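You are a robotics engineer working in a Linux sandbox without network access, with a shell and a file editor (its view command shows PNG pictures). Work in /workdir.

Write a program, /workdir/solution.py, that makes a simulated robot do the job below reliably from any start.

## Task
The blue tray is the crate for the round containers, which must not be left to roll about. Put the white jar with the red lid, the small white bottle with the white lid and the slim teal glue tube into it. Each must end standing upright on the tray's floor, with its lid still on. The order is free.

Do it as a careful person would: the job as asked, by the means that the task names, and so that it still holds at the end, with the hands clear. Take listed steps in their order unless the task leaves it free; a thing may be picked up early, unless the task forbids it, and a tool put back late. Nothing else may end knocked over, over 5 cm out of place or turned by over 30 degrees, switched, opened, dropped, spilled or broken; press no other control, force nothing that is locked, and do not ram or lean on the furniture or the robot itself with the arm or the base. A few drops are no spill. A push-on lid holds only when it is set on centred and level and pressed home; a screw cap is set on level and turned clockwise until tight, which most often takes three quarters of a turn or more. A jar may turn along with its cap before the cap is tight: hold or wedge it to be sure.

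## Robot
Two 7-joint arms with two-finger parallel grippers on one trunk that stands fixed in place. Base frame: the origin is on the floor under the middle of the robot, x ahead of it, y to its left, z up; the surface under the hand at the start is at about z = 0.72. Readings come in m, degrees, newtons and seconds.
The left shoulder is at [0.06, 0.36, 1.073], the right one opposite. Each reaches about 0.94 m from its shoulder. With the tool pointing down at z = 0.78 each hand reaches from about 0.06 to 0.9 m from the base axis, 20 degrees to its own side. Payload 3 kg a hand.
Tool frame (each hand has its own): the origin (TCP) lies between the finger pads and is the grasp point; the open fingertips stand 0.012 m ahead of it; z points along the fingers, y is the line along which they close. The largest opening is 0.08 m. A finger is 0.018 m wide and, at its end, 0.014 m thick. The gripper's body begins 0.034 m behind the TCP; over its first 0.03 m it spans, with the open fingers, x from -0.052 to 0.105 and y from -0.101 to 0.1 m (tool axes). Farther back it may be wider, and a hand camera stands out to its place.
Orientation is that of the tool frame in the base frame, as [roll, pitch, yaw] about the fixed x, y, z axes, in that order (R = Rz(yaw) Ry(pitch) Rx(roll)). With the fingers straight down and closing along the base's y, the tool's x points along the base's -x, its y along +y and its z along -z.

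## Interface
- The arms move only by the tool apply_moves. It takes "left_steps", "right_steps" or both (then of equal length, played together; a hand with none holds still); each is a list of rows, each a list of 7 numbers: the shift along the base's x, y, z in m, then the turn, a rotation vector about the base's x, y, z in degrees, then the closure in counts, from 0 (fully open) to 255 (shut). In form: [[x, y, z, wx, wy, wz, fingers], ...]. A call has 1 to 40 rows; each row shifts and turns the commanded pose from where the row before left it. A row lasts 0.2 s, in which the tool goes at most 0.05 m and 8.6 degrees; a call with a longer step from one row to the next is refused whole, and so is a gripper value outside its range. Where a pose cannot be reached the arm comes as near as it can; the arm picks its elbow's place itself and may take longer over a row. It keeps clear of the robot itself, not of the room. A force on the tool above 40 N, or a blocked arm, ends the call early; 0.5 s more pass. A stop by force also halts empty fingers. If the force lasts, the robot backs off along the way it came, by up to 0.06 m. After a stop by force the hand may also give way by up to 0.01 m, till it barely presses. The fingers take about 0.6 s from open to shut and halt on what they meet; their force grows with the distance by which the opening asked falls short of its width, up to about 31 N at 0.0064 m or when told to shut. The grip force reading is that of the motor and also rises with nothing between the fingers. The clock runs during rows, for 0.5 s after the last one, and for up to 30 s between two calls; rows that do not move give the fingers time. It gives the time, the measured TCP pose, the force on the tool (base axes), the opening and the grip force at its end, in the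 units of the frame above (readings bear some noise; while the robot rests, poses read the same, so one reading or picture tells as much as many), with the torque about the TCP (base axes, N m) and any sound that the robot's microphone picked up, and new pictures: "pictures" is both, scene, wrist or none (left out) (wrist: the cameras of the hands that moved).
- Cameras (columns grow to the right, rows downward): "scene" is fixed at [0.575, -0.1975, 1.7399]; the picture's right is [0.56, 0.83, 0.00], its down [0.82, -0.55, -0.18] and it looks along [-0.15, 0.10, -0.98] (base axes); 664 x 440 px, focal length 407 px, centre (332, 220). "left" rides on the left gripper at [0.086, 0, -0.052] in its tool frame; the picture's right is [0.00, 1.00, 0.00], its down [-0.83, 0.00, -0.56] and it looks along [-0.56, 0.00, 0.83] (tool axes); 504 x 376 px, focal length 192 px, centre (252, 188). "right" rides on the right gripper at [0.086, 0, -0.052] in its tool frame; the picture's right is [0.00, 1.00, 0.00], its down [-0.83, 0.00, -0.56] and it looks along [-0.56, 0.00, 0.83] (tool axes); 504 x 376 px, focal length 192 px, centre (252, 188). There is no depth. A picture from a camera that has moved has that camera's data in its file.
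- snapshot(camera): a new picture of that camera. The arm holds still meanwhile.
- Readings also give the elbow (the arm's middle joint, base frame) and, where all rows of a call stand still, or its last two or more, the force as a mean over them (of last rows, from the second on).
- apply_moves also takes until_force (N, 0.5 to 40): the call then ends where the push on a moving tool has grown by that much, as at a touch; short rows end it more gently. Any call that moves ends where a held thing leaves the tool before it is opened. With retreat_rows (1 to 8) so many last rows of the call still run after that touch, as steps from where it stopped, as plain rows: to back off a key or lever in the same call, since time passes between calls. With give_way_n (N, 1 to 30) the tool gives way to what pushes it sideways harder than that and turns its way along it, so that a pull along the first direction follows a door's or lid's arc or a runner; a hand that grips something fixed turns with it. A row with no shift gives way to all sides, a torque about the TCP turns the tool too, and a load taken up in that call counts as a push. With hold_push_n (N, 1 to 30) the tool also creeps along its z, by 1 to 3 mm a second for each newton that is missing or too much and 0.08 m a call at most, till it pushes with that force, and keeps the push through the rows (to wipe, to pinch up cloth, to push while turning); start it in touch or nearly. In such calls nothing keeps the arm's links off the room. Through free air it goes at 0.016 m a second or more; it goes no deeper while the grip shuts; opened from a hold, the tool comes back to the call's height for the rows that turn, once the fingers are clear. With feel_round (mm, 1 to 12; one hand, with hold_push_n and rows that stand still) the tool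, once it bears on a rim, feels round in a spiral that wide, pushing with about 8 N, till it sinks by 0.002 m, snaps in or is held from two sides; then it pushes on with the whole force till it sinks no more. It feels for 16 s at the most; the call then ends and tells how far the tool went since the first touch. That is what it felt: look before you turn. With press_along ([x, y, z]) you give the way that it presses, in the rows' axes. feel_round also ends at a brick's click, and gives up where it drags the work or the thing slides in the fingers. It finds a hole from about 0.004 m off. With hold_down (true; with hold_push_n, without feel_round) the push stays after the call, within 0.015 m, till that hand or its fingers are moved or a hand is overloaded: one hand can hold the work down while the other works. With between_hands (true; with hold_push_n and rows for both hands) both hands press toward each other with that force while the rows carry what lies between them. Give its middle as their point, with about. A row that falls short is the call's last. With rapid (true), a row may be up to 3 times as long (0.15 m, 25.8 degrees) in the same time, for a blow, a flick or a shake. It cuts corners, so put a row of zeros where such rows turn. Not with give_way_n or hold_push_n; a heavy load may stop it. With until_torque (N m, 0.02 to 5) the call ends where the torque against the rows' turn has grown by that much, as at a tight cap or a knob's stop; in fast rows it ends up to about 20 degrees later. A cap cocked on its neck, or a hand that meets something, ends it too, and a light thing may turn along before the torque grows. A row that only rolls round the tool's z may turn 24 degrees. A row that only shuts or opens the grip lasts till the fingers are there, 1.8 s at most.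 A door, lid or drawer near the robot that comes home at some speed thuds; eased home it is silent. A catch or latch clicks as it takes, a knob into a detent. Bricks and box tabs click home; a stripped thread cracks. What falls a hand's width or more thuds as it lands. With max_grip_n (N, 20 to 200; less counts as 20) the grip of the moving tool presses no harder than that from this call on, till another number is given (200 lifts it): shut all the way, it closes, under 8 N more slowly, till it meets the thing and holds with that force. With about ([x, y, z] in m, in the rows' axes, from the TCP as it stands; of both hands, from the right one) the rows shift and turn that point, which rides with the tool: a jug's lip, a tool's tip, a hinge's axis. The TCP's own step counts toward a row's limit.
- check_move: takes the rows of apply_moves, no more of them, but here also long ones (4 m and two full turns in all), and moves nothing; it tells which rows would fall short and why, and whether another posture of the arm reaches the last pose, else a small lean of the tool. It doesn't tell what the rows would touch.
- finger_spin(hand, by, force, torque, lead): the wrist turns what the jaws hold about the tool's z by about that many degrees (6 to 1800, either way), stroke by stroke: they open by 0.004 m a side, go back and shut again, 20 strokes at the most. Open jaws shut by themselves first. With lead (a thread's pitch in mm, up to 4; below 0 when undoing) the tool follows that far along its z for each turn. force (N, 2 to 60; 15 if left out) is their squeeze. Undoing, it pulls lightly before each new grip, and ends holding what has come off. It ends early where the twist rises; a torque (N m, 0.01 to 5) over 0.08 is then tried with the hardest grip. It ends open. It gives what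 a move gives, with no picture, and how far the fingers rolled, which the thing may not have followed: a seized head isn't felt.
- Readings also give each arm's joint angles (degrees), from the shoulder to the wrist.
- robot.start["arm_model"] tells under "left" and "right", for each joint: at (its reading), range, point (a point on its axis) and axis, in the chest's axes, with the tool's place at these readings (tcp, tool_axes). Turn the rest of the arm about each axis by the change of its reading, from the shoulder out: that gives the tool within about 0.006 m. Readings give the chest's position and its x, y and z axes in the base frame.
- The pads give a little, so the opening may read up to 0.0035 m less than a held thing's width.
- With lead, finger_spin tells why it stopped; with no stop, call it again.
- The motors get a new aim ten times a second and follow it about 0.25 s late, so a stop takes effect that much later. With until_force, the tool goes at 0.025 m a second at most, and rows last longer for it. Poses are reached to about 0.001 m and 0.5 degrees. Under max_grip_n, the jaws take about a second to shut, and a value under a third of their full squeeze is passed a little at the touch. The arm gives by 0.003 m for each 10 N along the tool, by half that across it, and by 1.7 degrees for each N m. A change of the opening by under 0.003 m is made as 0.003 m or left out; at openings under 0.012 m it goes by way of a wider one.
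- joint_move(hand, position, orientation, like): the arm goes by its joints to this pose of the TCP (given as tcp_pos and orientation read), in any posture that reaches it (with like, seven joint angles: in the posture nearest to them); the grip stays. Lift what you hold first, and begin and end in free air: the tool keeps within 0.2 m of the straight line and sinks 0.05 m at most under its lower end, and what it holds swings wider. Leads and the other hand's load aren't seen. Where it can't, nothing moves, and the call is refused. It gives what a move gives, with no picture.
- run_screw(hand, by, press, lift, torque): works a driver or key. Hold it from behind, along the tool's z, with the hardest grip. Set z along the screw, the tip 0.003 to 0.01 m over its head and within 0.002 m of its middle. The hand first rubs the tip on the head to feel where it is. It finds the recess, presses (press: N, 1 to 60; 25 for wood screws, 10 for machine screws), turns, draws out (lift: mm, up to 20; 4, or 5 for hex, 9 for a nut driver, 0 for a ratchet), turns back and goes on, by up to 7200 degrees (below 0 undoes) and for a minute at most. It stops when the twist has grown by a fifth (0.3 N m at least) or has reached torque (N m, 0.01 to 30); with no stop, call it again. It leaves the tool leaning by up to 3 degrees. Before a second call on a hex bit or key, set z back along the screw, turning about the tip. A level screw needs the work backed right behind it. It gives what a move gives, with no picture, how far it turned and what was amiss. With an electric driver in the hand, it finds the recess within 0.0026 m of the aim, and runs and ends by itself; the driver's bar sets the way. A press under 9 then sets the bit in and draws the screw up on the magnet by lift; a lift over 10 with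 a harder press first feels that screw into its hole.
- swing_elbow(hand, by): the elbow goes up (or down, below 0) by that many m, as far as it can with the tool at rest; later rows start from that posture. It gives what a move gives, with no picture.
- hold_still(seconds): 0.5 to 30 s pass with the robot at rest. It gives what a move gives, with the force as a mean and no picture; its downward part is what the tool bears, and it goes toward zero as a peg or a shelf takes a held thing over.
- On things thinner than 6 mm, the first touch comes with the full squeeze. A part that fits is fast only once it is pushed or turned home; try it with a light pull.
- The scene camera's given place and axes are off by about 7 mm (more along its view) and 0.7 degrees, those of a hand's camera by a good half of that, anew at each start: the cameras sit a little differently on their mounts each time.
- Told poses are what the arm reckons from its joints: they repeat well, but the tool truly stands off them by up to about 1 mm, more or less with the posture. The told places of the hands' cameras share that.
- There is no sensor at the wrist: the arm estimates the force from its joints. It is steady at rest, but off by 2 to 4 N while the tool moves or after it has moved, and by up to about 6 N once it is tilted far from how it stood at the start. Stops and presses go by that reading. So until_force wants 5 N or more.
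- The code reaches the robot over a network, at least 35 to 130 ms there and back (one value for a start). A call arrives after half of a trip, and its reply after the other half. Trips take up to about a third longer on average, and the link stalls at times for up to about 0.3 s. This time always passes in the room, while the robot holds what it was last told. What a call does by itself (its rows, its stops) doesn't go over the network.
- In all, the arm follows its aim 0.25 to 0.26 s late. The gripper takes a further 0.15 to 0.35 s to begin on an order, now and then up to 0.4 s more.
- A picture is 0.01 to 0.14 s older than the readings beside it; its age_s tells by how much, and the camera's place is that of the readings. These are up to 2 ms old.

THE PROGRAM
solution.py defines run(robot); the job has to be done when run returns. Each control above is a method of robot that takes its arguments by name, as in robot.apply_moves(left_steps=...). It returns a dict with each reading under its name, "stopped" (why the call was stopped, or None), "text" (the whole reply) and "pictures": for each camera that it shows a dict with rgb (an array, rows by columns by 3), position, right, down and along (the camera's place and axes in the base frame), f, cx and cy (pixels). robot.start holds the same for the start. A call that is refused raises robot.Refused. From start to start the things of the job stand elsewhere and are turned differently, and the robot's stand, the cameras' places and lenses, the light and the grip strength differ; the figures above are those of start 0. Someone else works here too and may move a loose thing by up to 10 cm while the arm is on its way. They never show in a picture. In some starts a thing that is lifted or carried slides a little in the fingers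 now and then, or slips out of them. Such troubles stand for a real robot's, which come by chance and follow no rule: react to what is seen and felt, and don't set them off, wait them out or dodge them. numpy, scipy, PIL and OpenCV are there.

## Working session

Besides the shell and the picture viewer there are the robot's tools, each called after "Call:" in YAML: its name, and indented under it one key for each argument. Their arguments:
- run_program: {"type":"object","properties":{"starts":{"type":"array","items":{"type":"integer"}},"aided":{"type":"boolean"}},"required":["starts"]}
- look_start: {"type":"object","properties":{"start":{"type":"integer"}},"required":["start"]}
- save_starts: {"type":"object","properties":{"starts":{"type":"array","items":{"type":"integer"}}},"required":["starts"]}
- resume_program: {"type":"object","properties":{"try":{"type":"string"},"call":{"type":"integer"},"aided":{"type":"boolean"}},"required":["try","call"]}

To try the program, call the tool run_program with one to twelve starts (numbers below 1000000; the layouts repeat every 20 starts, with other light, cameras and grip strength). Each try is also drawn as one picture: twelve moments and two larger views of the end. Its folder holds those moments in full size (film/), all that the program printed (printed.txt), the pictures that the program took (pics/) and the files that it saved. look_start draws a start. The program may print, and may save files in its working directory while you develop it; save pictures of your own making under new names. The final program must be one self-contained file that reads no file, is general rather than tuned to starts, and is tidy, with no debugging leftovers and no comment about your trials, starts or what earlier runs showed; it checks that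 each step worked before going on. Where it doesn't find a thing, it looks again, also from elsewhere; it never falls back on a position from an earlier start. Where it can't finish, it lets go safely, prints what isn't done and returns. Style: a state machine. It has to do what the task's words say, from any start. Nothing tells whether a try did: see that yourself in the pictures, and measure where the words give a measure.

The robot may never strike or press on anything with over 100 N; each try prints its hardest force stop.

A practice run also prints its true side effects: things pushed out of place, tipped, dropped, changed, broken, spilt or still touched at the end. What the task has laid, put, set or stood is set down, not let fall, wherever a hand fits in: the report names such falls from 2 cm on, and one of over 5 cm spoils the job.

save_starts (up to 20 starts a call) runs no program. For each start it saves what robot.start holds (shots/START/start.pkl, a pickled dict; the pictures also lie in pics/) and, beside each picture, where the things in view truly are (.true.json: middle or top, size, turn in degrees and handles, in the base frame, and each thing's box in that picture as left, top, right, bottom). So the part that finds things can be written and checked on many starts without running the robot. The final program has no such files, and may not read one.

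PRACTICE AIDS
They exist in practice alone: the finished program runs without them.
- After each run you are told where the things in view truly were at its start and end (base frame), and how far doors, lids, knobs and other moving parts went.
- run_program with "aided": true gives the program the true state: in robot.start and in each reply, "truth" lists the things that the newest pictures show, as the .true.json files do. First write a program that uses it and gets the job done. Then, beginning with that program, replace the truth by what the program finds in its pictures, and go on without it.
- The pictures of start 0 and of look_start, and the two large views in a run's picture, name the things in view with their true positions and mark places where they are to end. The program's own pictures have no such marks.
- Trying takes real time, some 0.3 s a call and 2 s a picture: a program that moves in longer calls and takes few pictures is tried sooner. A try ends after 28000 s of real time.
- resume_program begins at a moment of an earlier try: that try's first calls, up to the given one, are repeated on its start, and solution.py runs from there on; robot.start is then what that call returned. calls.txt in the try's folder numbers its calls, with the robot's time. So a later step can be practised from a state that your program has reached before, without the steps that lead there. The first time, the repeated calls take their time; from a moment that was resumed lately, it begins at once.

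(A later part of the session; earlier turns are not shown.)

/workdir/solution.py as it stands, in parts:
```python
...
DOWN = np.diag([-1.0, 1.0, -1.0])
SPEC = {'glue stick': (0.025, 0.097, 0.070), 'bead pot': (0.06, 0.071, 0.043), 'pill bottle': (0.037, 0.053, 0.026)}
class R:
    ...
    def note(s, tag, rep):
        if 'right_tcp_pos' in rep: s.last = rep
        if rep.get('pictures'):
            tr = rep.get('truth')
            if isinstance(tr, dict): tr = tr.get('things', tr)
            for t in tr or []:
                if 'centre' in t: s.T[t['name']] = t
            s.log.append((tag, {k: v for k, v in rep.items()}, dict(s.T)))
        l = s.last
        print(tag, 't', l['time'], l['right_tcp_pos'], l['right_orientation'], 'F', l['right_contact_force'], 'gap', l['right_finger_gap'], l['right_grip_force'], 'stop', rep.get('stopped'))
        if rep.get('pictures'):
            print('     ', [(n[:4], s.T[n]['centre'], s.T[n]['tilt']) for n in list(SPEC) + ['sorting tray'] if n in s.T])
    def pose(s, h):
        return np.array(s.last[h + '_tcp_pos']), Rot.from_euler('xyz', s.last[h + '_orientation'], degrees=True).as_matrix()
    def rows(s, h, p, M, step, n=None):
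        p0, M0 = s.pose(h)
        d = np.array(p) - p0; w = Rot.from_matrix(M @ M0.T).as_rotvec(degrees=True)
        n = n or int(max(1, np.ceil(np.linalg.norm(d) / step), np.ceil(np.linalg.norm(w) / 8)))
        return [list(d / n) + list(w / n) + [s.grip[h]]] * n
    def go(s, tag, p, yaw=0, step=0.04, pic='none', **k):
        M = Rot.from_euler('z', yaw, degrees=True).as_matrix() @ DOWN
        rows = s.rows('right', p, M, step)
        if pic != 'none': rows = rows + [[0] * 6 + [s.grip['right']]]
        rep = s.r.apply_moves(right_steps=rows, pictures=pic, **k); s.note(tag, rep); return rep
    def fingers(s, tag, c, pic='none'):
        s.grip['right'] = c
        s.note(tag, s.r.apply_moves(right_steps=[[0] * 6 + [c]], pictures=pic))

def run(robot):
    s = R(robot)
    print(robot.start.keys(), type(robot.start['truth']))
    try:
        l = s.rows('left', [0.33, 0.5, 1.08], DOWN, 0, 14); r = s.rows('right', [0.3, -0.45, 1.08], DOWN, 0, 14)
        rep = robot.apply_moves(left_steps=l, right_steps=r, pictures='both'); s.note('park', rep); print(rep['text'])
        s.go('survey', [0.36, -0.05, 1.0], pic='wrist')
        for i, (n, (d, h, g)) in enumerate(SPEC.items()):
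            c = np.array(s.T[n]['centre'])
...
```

```bash
cd /workdir; ls runs/002_start0 runs/002_start0/pics | head -70; grep -v -E '^(left_|right_|chest|time|right joints|stopped)' runs/002_start0/printed.txt | cut -c1-200; grep "right_joint\|right_elbow" runs/002_start0/printed.txt
```

```text
runs/002_start0:
calls.txt
film
film.png
log.pkl
pics
printed.txt
solution.py

runs/002_start0/pics:
000_left.json
000_left.png
000_right.json
000_right.png
000_scene.json
000_scene.png
001_left.json
001_left.png
001_right.json
001_right.png
001_scene.json
001_scene.png
002_right.json
002_right.png
003_right.json
003_right.png
005_right.json
005_right.png
007_right.json
007_right.png
008_right.json
008_right.png
010_right.json
010_right.png
011_right.json
011_right.png
011_scene.json
011_scene.png
014_right.json
014_right.png
015_right.json
015_right.png
017_right.json
017_right.png
018_right.json
018_right.png
019_right.json
019_right.png
022_right.json
022_right.png
023_right.json
023_right.png
024_right.json
024_right.png
026_right.json
026_right.png
026_scene.json
026_scene.png
029_right.json
029_right.png
030_right.json
030_right.png
032_right.json
032_right.png
033_right.json
033_right.png
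034_right.json
034_right.png
037_right.json
037_right.png
start t 0.0 [0.4397, -0.2965, 1.0215] [-180.0, 0.0, 179.9] F [0.0, 0.0, 0.0] gap 0.0802 0.0 stop None
      [('glue', [0.302, -0.222, 0.768], 0), ('bead', [0.431, 0.087, 0.754], 0), ('pill', [0.431, -0.063, 0.745], 0), ('sort', [0.621, -0.219, 0.74], 0)]
dict_keys(['stopped', 'text', 'time', 'left_tcp_pos', 'left_orientation', 'left_contact_force', 'left_moment', 'left_finger_gap', 'left_grip_force', 'left_joint angles', 'left_elbow', 'right_tcp_pos',
park t 3.4 [0.2997, -0.4508, 1.0804] [179.9, 0.0, -180.0] F [1.5, 0.9, -1.3] gap 0.0802 0.2 stop None
      [('glue', [0.302, -0.222, 0.768], 0), ('bead', [0.431, 0.087, 0.754], 0), ('pill', [0.431, -0.063, 0.745], 0), ('sort', [0.621, -0.219, 0.74], 0)]
left joints allow a turn about the tool's z of: [240.0, -200.0]
survey t 6.4 [0.3599, -0.0499, 1.0001] [-179.9, -0.1, 179.9] F [0.3, 0.6, -1.2] gap 0.0802 0.0 stop None
      [('glue', [0.302, -0.222, 0.768], 0), ('bead', [0.431, 0.087, 0.754], 0), ('pill', [0.431, -0.063, 0.745], 0), ('sort', [0.621, -0.219, 0.74], 0)]
high glue stick t 8.9 [0.302, -0.2222, 0.9001] [-180.0, 0.0, 179.9] F [1.5, 0.1, -0.3] gap 0.0802 0.1 stop None
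      [('glue', [0.302, -0.222, 0.768], 0), ('bead', [0.431, 0.087, 0.754], 0), ('pill', [0.431, -0.063, 0.745], 0), ('sort', [0.621, -0.219, 0.74], 0)]
hover glue stick t 10.1 [0.3023, -0.2222, 0.8466] [-180.0, 0.0, -179.5] F [1.8, -0.7, -0.5] gap 0.0802 0.1 stop None
      [('glue', [0.302, -0.222, 0.768], 0), ('bead', [0.431, 0.087, 0.754], 0), ('pill', [0.431, -0.063, 0.745], 0), ('sort', [0.621, -0.219, 0.74], 0)]
hover2 glue stick t 10.9 [0.3022, -0.2223, 0.8475] [-180.0, 0.0, 179.9] F [1.8, -0.2, -0.6] gap 0.0802 0.1 stop None
down glue stick t 12.8 [0.3017, -0.2215, 0.7897] [-180.0, 0.0, 180.0] F [0.9, -1.3, -1.6] gap 0.0802 0.0 stop None
      [('glue', [0.302, -0.222, 0.768], 0), ('bead', [0.431, 0.087, 0.754], 0), ('pill', [0.431, -0.063, 0.745], 0), ('sort', [0.621, -0.219, 0.74], 0)]
shut t 14.4 [0.3016, -0.2215, 0.7897] [-180.0, 0.0, 180.0] F [0.7, -1.3, -1.3] gap 0.0239 30.8 stop None
      [('glue', [0.302, -0.221, 0.769], 0), ('bead', [0.431, 0.087, 0.754], 0), ('pill', [0.431, -0.063, 0.745], 0), ('sort', [0.621, -0.219, 0.74], 0)]
lift t 16.2 [0.3019, -0.2221, 0.8504] [-180.0, 0.0, 180.0] F [-0.3, -0.3, -0.7] gap 0.0239 31.4 stop None
      [('glue', [0.302, -0.222, 0.829], 0), ('bead', [0.431, 0.087, 0.754], 0), ('pill', [0.431, -0.063, 0.745], 0), ('sort', [0.621, -0.219, 0.74], 0)]
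carry t 19.6 [0.6709, -0.1582, 0.8495] [-180.0, 0.0, 180.0] F [0.2, -2.0, -1.7] gap 0.0239 30.9 stop None
      [('glue', [0.672, -0.158, 0.828], 0), ('bead', [0.431, 0.087, 0.754], 0), ('pill', [0.431, -0.063, 0.745], 0), ('sort', [0.621, -0.219, 0.74], 0)]
over t 20.4 [0.6715, -0.1589, 0.8504] [-180.0, 0.0, 180.0] F [0.6, -0.5, -2.5] gap 0.0239 31.1 stop None
lower t 21.4 [0.6704, -0.1585, 0.8131] [-180.0, 0.0, 179.9] F [-0.3, -0.6, -0.2] gap 0.0239 30.6 stop None
touch t 24.0 [0.6717, -0.1602, 0.7939] [-180.0, 0.0, 179.9] F [-0.3, 0.2, -0.6] gap 0.0239 31.4 stop stopped in row 10 (right hand): the force on the tool changed by as much as was asked; the commande
      [('glue', [0.672, -0.16, 0.773], 0), ('bead', [0.431, 0.087, 0.754], 0), ('pill', [0.431, -0.063, 0.745], 0), ('sort', [0.621, -0.219, 0.74], 0)]
open t 25.6 [0.6716, -0.1601, 0.7938] [-180.0, 0.0, 180.0] F [-0.7, 0.3, -1.0] gap 0.0802 0.1 stop None
      [('glue', [0.672, -0.16, 0.772], 0), ('bead', [0.431, 0.087, 0.754], 0), ('pill', [0.431, -0.063, 0.745], 0), ('sort', [0.621, -0.219, 0.74], 0)]
up t 27.0 [0.6707, -0.1584, 0.8795] [-180.0, 0.0, 179.9] F [1.0, -1.6, -0.3] gap 0.0802 0.0 stop None
      [('glue', [0.672, -0.16, 0.772], 0), ('bead', [0.431, 0.087, 0.754], 0), ('pill', [0.431, -0.063, 0.745], 0), ('sort', [0.621, -0.219, 0.74], 0)]
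high bead pot t 29.6 [0.4314, 0.0869, 0.9003] [-180.0, 0.1, 179.9] F [1.0, 0.7, -2.8] gap 0.0802 0.0 stop None
      [('glue', [0.672, -0.16, 0.772], 0), ('bead', [0.431, 0.087, 0.754], 0), ('pill', [0.431, -0.063, 0.745], 0), ('sort', [0.621, -0.219, 0.74], 0)]
hover bead pot t 30.9 [0.4312, 0.0874, 0.8209] [-180.0, 0.0, 180.0] F [-0.8, -0.5, -1.3] gap 0.0802 0.0 stop None
      [('glue', [0.672, -0.16, 0.772], 0), ('bead', [0.431, 0.087, 0.754], 0), ('pill', [0.431, -0.063, 0.745], 0), ('sort', [0.621, -0.219, 0.74], 0)]
hover2 bead pot t 31.7 [0.4305, 0.0865, 0.821] [-180.0, 0.0, 180.0] F [-0.1, -0.9, -1.7] gap 0.0802 0.2 stop None
down bead pot t 33.1 [0.4319, 0.0875, 0.7634] [-180.0, 0.0, 179.9] F [0.9, 0.7, -1.3] gap 0.0802 0.0 stop None
      [('glue', [0.672, -0.16, 0.772], 0), ('bead', [0.431, 0.087, 0.754], 0), ('pill', [0.431, -0.063, 0.745], 0), ('sort', [0.621, -0.219, 0.74], 0)]
shut t 34.8 [0.4318, 0.0875, 0.7635] [-180.0, 0.0, 180.0] F [0.8, 0.6, -1.4] gap 0.0593 30.9 stop None
      [('glue', [0.672, -0.16, 0.772], 0), ('bead', [0.431, 0.088, 0.754], 0), ('pill', [0.431, -0.063, 0.745], 0), ('sort', [0.621, -0.219, 0.74], 0)]
lift t 36.2 [0.4309, 0.0862, 0.8221] [-180.0, 0.0, 179.9] F [0.3, -1.5, -1.6] gap 0.0593 30.9 stop None
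      [('glue', [0.672, -0.16, 0.772], 0), ('bead', [0.43, 0.086, 0.813], 0), ('pill', [0.431, -0.063, 0.745], 0), ('sort', [0.621, -0.219, 0.74], 0)]
carry t 40.3 [0.6661, -0.2778, 0.8236] [180.0, 0.0, -179.5] F [1.2, -0.3, -0.7] gap 0.0589 29.9 stop None
      [('glue', [0.672, -0.16, 0.772], 0), ('bead', [0.665, -0.278, 0.813], 0), ('pill', [0.431, -0.063, 0.745], 0), ('sort', [0.621, -0.219, 0.74], 0)]
over t 41.1 [0.6654, -0.2787, 0.8236] [-180.0, 0.1, 179.9] F [1.2, 0.1, -0.9] gap 0.0589 30.8 stop None
lower t 42.1 [0.6662, -0.2794, 0.7866] [179.9, 0.0, 179.9] F [-0.2, 0.6, -1.3] gap 0.0589 29.7 stop None
touch t 44.3 [0.667, -0.2792, 0.7725] [-179.9, 0.0, 180.0] F [0.0, 0.7, -0.2] gap 0.0589 29.6 stop stopped in row 8 (right hand): the force on the tool changed by as much as was asked; the commanded p
      [('glue', [0.678, -0.168, 0.773], 2), ('bead', [0.666, -0.279, 0.761], 1), ('pill', [0.431, -0.063, 0.745], 0), ('sort', [0.626, -0.229, 0.74], 0)]
open t 45.5 [0.667, -0.2792, 0.7725] [-179.9, 0.0, 180.0] F [-0.1, 0.7, -0.5] gap 0.0798 0.0 stop None
      [('glue', [0.678, -0.168, 0.773], 2), ('bead', [0.665, -0.278, 0.758], 0), ('pill', [0.431, -0.063, 0.745], 0), ('sort', [0.626, -0.229, 0.74], 0)]
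up t 47.1 [0.6652, -0.2794, 0.8798] [-180.0, 0.1, 180.0] F [0.0, 0.3, -1.5] gap 0.0798 0.0 stop None
      [('glue', [0.678, -0.17, 0.772], 0), ('bead', [0.665, -0.278, 0.758], 0), ('pill', [0.431, -0.063, 0.745], 0), ('sort', [0.626, -0.229, 0.74], 0)]
high pill bottle t 49.5 [0.4305, -0.0636, 0.8994] [-179.9, 0.1, 179.9] F [0.8, 0.1, -1.3] gap 0.0798 0.0 stop None
      [('glue', [0.678, -0.17, 0.772], 0), ('bead', [0.665, -0.278, 0.758], 0), ('pill', [0.431, -0.063, 0.745], 0), ('sort', [0.626, -0.229, 0.74], 0)]
hover pill bottle t 51.0 [0.4316, -0.0624, 0.8032] [179.9, -0.4, -180.0] F [0.8, -1.2, -3.3] gap 0.0798 0.1 stop None
      [('glue', [0.678, -0.17, 0.772], 0), ('bead', [0.665, -0.278, 0.758], 0), ('pill', [0.431, -0.063, 0.745], 0), ('sort', [0.626, -0.229, 0.74], 0)]
hover2 pill bottle t 51.8 [0.4309, -0.0635, 0.8031] [-179.8, 0.0, -180.0] F [0.8, 0.1, -2.3] gap 0.0798 0.1 stop None
down pill bottle t 53.2 [0.4311, -0.0632, 0.7462] [179.8, 0.3, -180.0] F [2.2, -1.5, -1.0] gap 0.0798 0.1 stop None
      [('glue', [0.678, -0.17, 0.772], 0), ('bead', [0.665, -0.278, 0.758], 0), ('pill', [0.431, -0.063, 0.745], 0), ('sort', [0.626, -0.229, 0.74], 0)]
shut t 54.8 [0.431, -0.0631, 0.7462] [179.8, 0.3, -180.0] F [2.3, -1.4, -0.8] gap 0.0361 31.0 stop None
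      [('glue', [0.678, -0.17, 0.772], 0), ('bead', [0.665, -0.278, 0.758], 0), ('pill', [0.431, -0.063, 0.745], 0), ('sort', [0.626, -0.229, 0.74], 0)]
lift t 56.2 [0.4307, -0.0632, 0.8057] [179.8, -0.3, 180.0] F [0.7, -0.5, -2.6] gap 0.0361 31.0 stop None
      [('glue', [0.678, -0.17, 0.772], 0), ('bead', [0.665, -0.278, 0.758], 0), ('pill', [0.431, -0.063, 0.805], 1), ('sort', [0.626, -0.229, 0.74], 0)]
carry t 58.6 [0.5712, -0.2291, 0.8061] [-179.8, 0.0, -179.8] F [0.5, -0.2, -0.9] gap 0.0357 31.4 stop None
      [('glue', [0.678, -0.17, 0.772], 0), ('bead', [0.665, -0.278, 0.758], 0), ('pill', [0.571, -0.229, 0.804], 0), ('sort', [0.626, -0.229, 0.74], 0)]
over t 59.5 [0.5711, -0.2288, 0.8062] [-179.9, 0.1, -179.8] F [0.4, -0.2, -0.9] gap 0.0357 30.6 stop None
lower t 60.5 [0.5704, -0.2283, 0.7691] [179.8, 0.2, 179.6] F [1.3, 0.7, 0.1] gap 0.0357 30.7 stop None
touch t 63.0 [0.5717, -0.2289, 0.7508] [179.9, 0.2, 179.8] F [1.5, -0.3, -1.2] gap 0.0357 30.7 stop stopped in row 9 (right hand): the force on the tool changed by as much as was asked; the commanded 
      [('glue', [0.678, -0.17, 0.772], 0), ('bead', [0.665, -0.278, 0.758], 0), ('pill', [0.572, -0.229, 0.749], 0), ('sort', [0.626, -0.229, 0.74], 0)]
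open t 64.6 [0.5712, -0.2289, 0.7508] [-180.0, 0.2, 179.8] F [1.0, -0.9, -1.4] gap 0.0802 0.1 stop None
      [('glue', [0.678, -0.17, 0.772], 0), ('bead', [0.665, -0.278, 0.758], 0), ('pill', [0.571, -0.229, 0.749], 0), ('sort', [0.626, -0.229, 0.74], 0)]
up t 66.4 [0.571, -0.2292, 0.8796] [-180.0, -0.4, -179.8] F [2.3, -2.1, 0.5] gap 0.0802 0.0 stop None
      [('glue', [0.678, -0.17, 0.772], 0), ('bead', [0.665, -0.278, 0.758], 0), ('pill', [0.571, -0.229, 0.749], 0), ('sort', [0.626, -0.229, 0.74], 0)]
end t 68.4 [0.4002, -0.2997, 0.9997] [179.9, 0.0, 180.0] F [0.9, -0.2, -0.8] gap 0.0802 0.1 stop None
      [('glue', [0.678, -0.17, 0.772], 0), ('bead', [0.665, -0.278, 0.758], 0), ('pill', [0.571, -0.229, 0.749], 0), ('sort', [0.626, -0.229, 0.74], 0)]
dict_keys(['stopped', 'text', 'time', 'left_tcp_pos', 'left_orientation', 'left_contact_force', 'left_moment', 'left_finger_gap', 'left_grip_force', 'left_joint angles', 'left_elbow', 'right_tcp_pos', 'right_orientation', 'right_contact_force', 'right_moment', 'right_finger_gap', 'right_grip_force', 'right_joint angles', 'right_elbow', 'chest position', 'chest axes', 'truth', 'pictures', 'arm_model']) <class 'list'>
right_joint angles: [-8.5, -58.9, -10.5, 163.3, -9.2, 75.3, -11.7]
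right_elbow: [-0.168, -0.3409, 1.306]
right_joint angles: [-115.5, -58.3, 127.0, 100.8, 58.3, 53.1, -14.5]
right_elbow: [0.246, -0.1219, 1.1968]
right_joint angles: [-122.3, -58.9, 126.3, 106.9, 63.2, 50.5, -29.0]
right_elbow: [0.274, -0.146, 1.195]
right_joint angles: [-106.6, -55.8, 125.3, 122.7, 72.6, 45.0, -30.8]
right_elbow: [0.2069, -0.1029, 1.2109]
```

View /workdir/runs/002_start0/film.png

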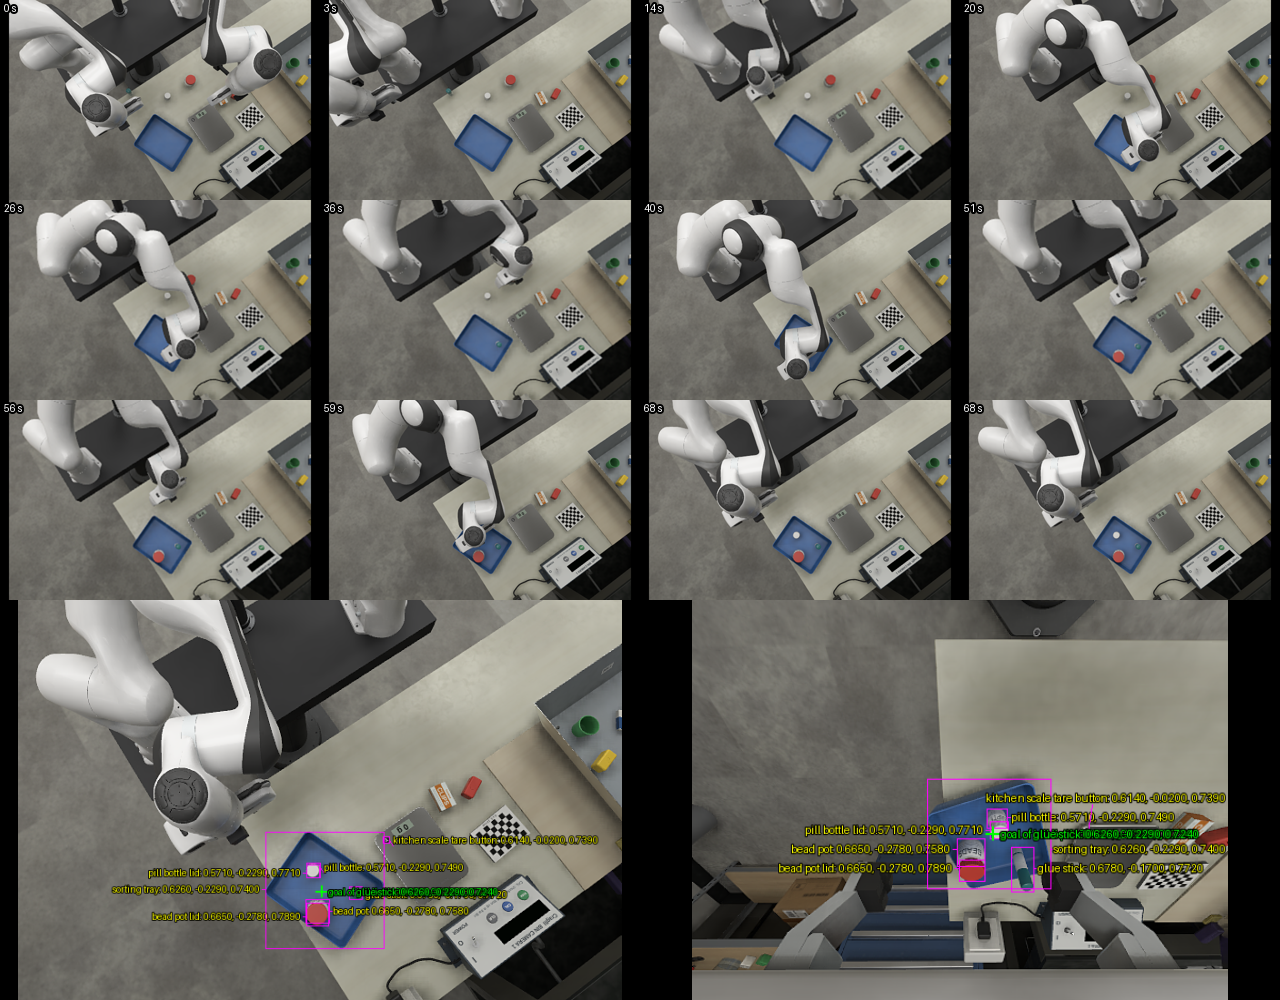

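```bash
cd /workdir; cat > dev/mont.py <<'E'
import pickle, sys
from PIL import Image, ImageDraw
log=pickle.load(open(sys.argv[1]+'/log.pkl','rb'))
idx=[int(a) for a in sys.argv[3:]]
W=Image.new('RGB',(504*3,376*((len(idx)+2)//3)))
for j,i in enumerate(idx):
    tag,rep,T=log[i]
    im=Image.fromarray(rep['pictures']['right']['rgb']); ImageDraw.Draw(im).text((5,5),f'{i} {tag}',fill=(255,0,0))
    W.paste(im,(504*(j%3),376*(j//3)))
W.save(sys.argv[2])
E
python3 dev/mont.py runs/002_start0 dev/a.png 2 3 4 5 7 8 9 12 13;  python3 dev/mont.py runs/002_start0 dev/b.png 14 16 17 18 21 22 23 25 27
```

```text
(no output)
```

View /workdir/dev/a.png

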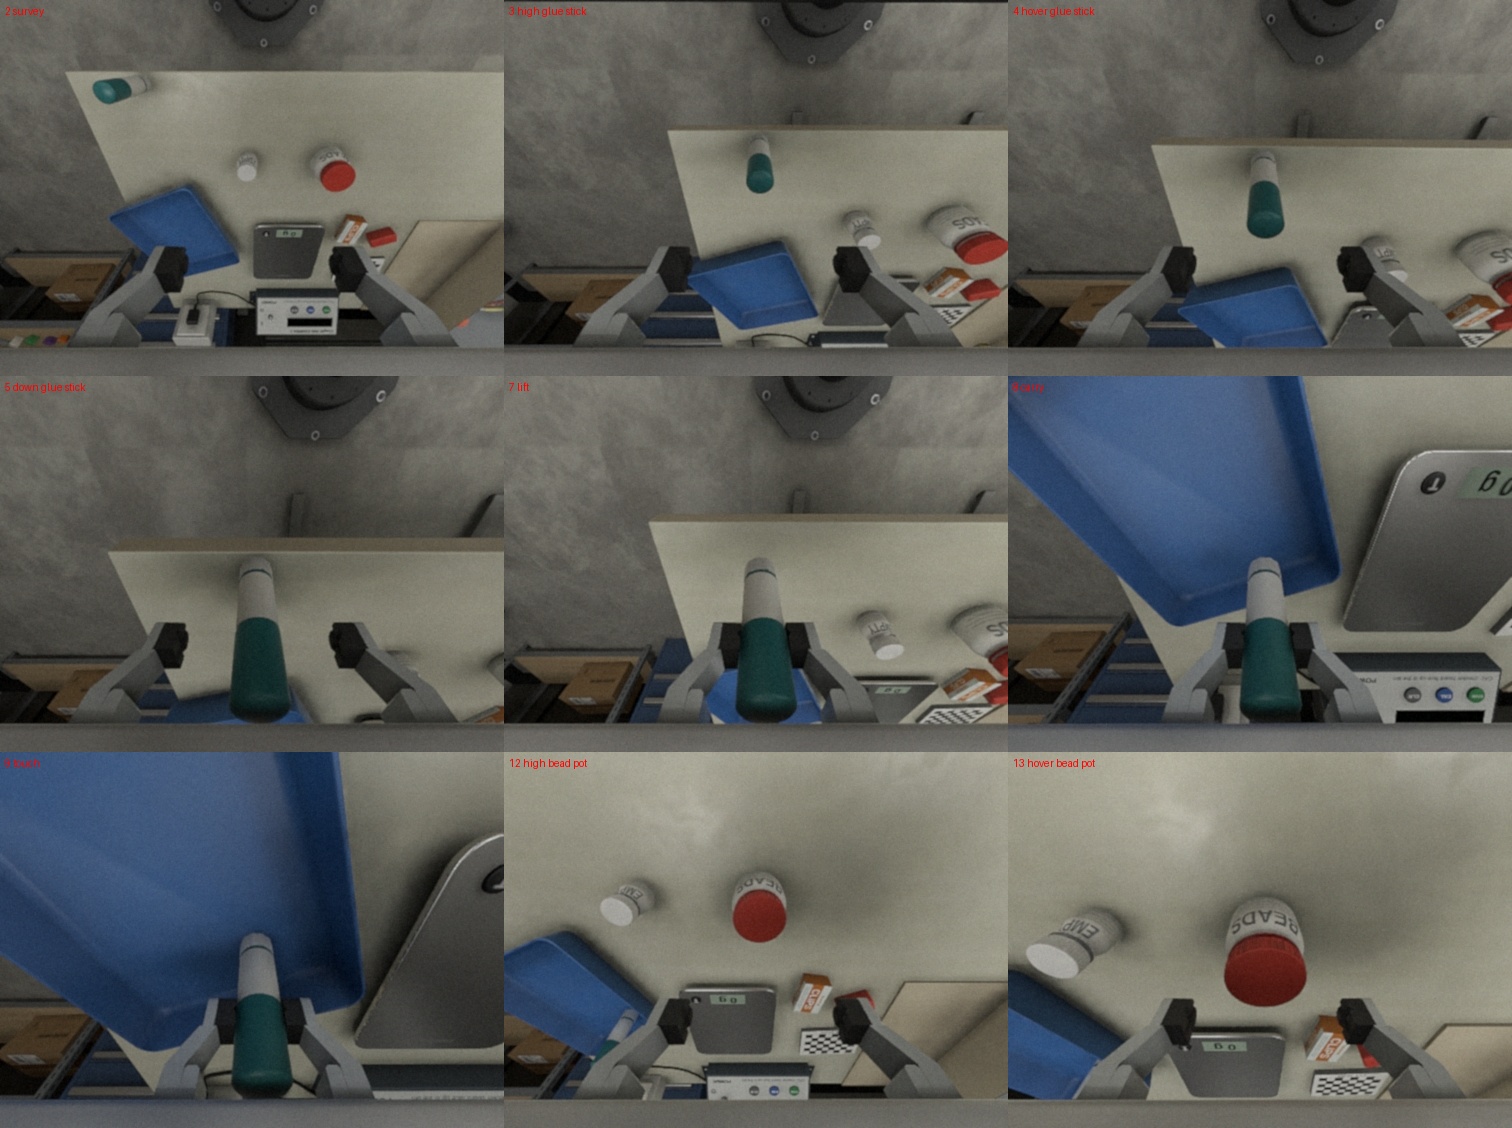

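View /workdir/dev/b.png

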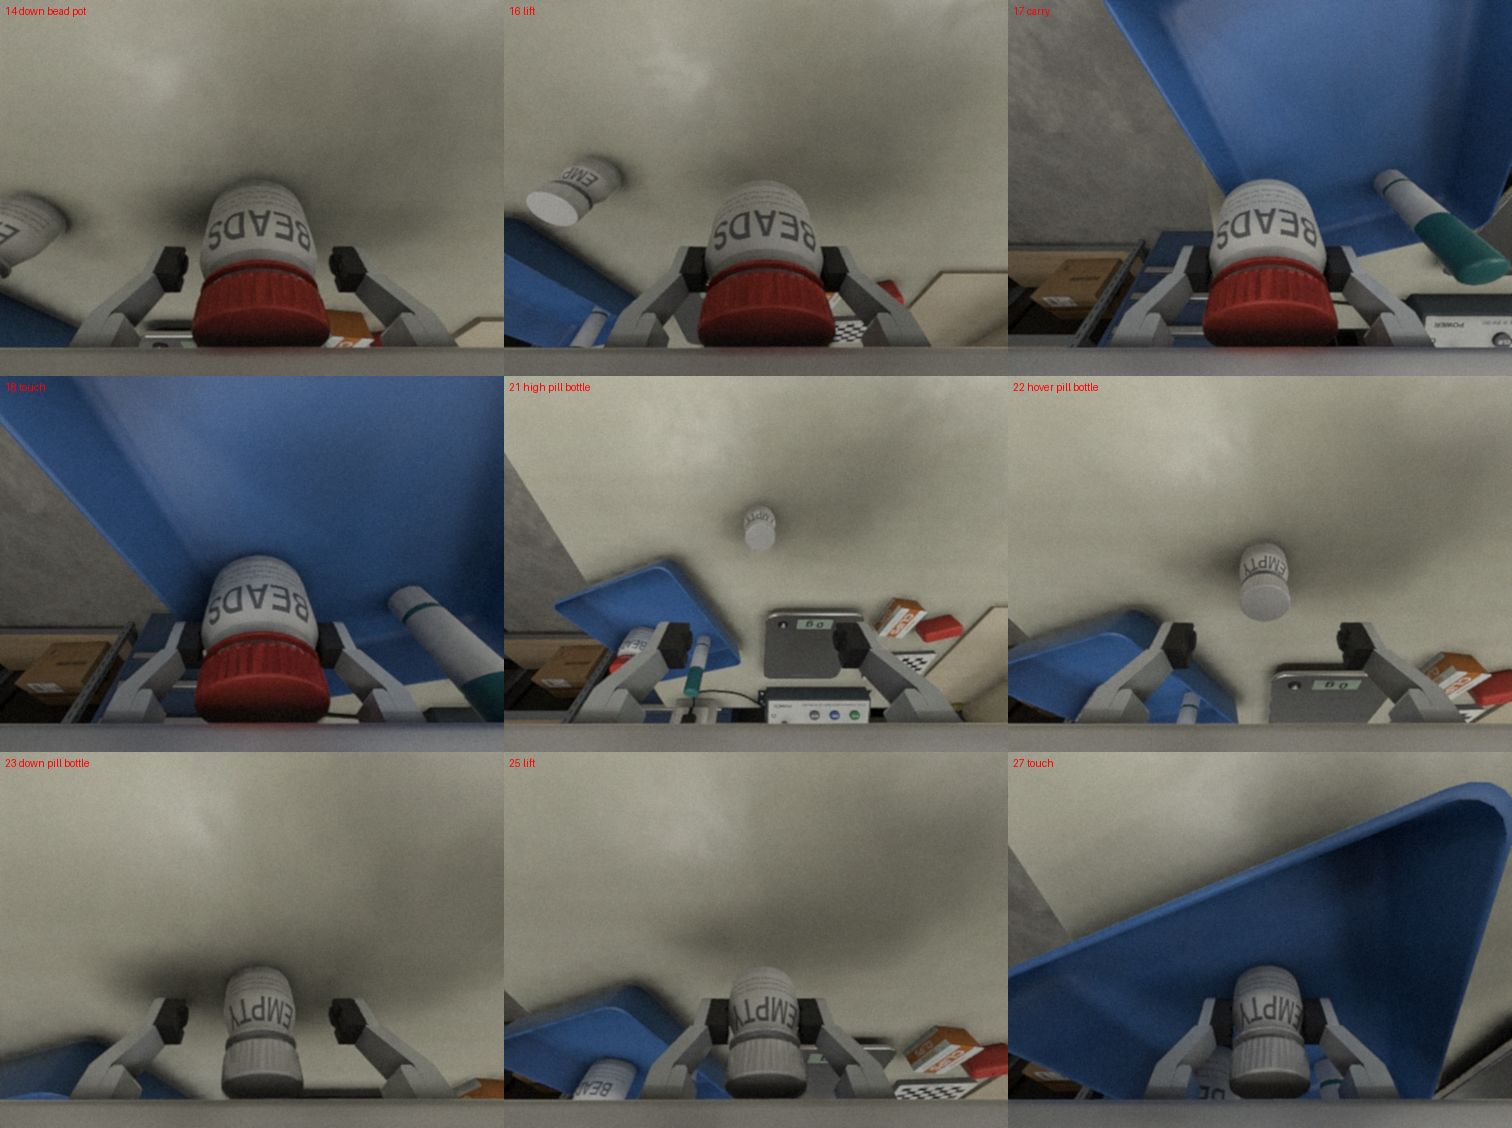

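```bash
cd /workdir; python3 - <<'E'
s=open('solution.py').read()
i=s.index('def run(robot)')
s=s[:i]+'''
def spot(s, i):
    t = s.T['sorting tray']; c = np.array(t['centre'][:2])
    a = (t['yaw'] + 90) % 180 - 90
    if abs(a) > 45:
        a = a - np.sign(a) * 90
        off = [(0.085, -0.055), (0.0, 0.035), (-0.085, -0.045)][i]; dy = [0, 0, 0][i]
    else:
        off = [(0.055, 0.08), (0.04, -0.05), (-0.055, 0.02)][i]; dy = 0
    r = np.radians(a)
    return c + np.array([[np.cos(r), -np.sin(r)], [np.sin(r), np.cos(r)]]) @ off, a + dy

def run(robot):
    s = R(robot)
    try:
        l = s.rows('left', [0.33, 0.5, 1.08], DOWN, 0, 14); r = s.rows('right', [0.36, -0.42, 1.08], DOWN, 0, 14)
        rep = robot.apply_moves(left_steps=l, right_steps=r, pictures='both'); s.note('park', rep)
        s.go('survey', [0.42, -0.08, 1.05], pic='wrist')
        for i, (n, (d, h, g)) in enumerate(SPEC.items()):
          for attempt in range(3):
            c = np.array(s.T[n]['centre'])
            if s.T[n]['tilt'] > 20: break
            s.go('high ' + n, [c[0] + 0.03, c[1], 0.90], pic='wrist')
            c = np.array(s.T[n]['centre'])
            s.go('hover ' + n, [c[0], c[1], 0.72 + h + 0.03], pic='wrist')
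            c = np.array(s.T[n]['centre'])
            s.go('hover2 ' + n, [c[0], c[1], 0.72 + h + 0.03])
            s.go('down ' + n, [c[0], c[1], 0.72 + g], step=0.02, pic='wrist')
            s.fingers('shut', 255)
            s.go('lift', [c[0], c[1], 0.72 + g + 0.06], step=0.02, pic='wrist')
            lost = lambda: s.last['right_finger_gap'] < d - 0.012 or 'leav' in str(s.last['stopped']) or 'left' in str(s.last['stopped'])
            if not lost():
                q, a = spot(s, i)
                s.go('carry', [q[0], q[1], 0.72 + g + 0.06], yaw=a, step=0.03, pic='wrist')
            if not lost():
                q, a = spot(s, i)
                s.go('over', [q[0], q[1], 0.72 + g + 0.06], yaw=a)
            if not lost():
                s.go('lower', [q[0], q[1], 0.724 + g + 0.025], yaw=a, step=0.02)
            if not lost():
                rep = s.go('touch', [q[0], q[1], 0.724 + g - 0.008], yaw=a, step=0.003, until_force=6, pic='wrist')
            bad = lost()
            if bad: print('LOST', s.last['stopped'])
            s.fingers('open', 0, pic='wrist' if bad else 'none')
            p, M = s.pose('right')
            s.go('up', [p[0], p[1], 0.90], yaw=s.last['right_orientation'][2] % 360 - 180, step=0.03, pic='both' if bad else 'wrist')
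            if not bad: break
        t = s.T['sorting tray']['centre']
        s.go('check', [t[0] - 0.02, t[1], 0.98], pic='wrist')
        s.go('end', [0.36, -0.42, 1.08], pic='both')
    finally:
        pickle.dump(s.log, open('log.pkl', 'wb'))
'''
s=s.replace("        print(tag, 't', l['time'], l['right_tcp_pos'], l['right_orientation'], 'F', l['right_contact_force'], 'gap', l['right_finger_gap'], l['right_grip_force'], 'stop', rep.get('stopped'))",
"        open('out.txt','a').write(' '.join(map(str,(tag, 't', l['time'], l['right_tcp_pos'], l['right_orientation'], 'F', l['right_contact_force'], 'gap', l['right_finger_gap'], l['right_grip_force'], 'J', l['right_joint angles'], 'stop', rep.get('stopped'), [x for x in l['text'].split(chr(10)) if 'sound' in x or 'hear' in x])))+chr(10))")
s=s.replace("            print('     ', [(n[:4], s.T[n]['centre'], s.T[n]['tilt']) for n in list(SPEC) + ['sorting tray'] if n in s.T])","            open('out.txt','a').write('      '+str([(n[:4], s.T[n]['centre'], s.T[n]['tilt']) for n in list(SPEC) + ['sorting tray'] if n in s.T])+chr(10))")
open('solution.py','w').write(s)
E
```

```text
(no output)
```

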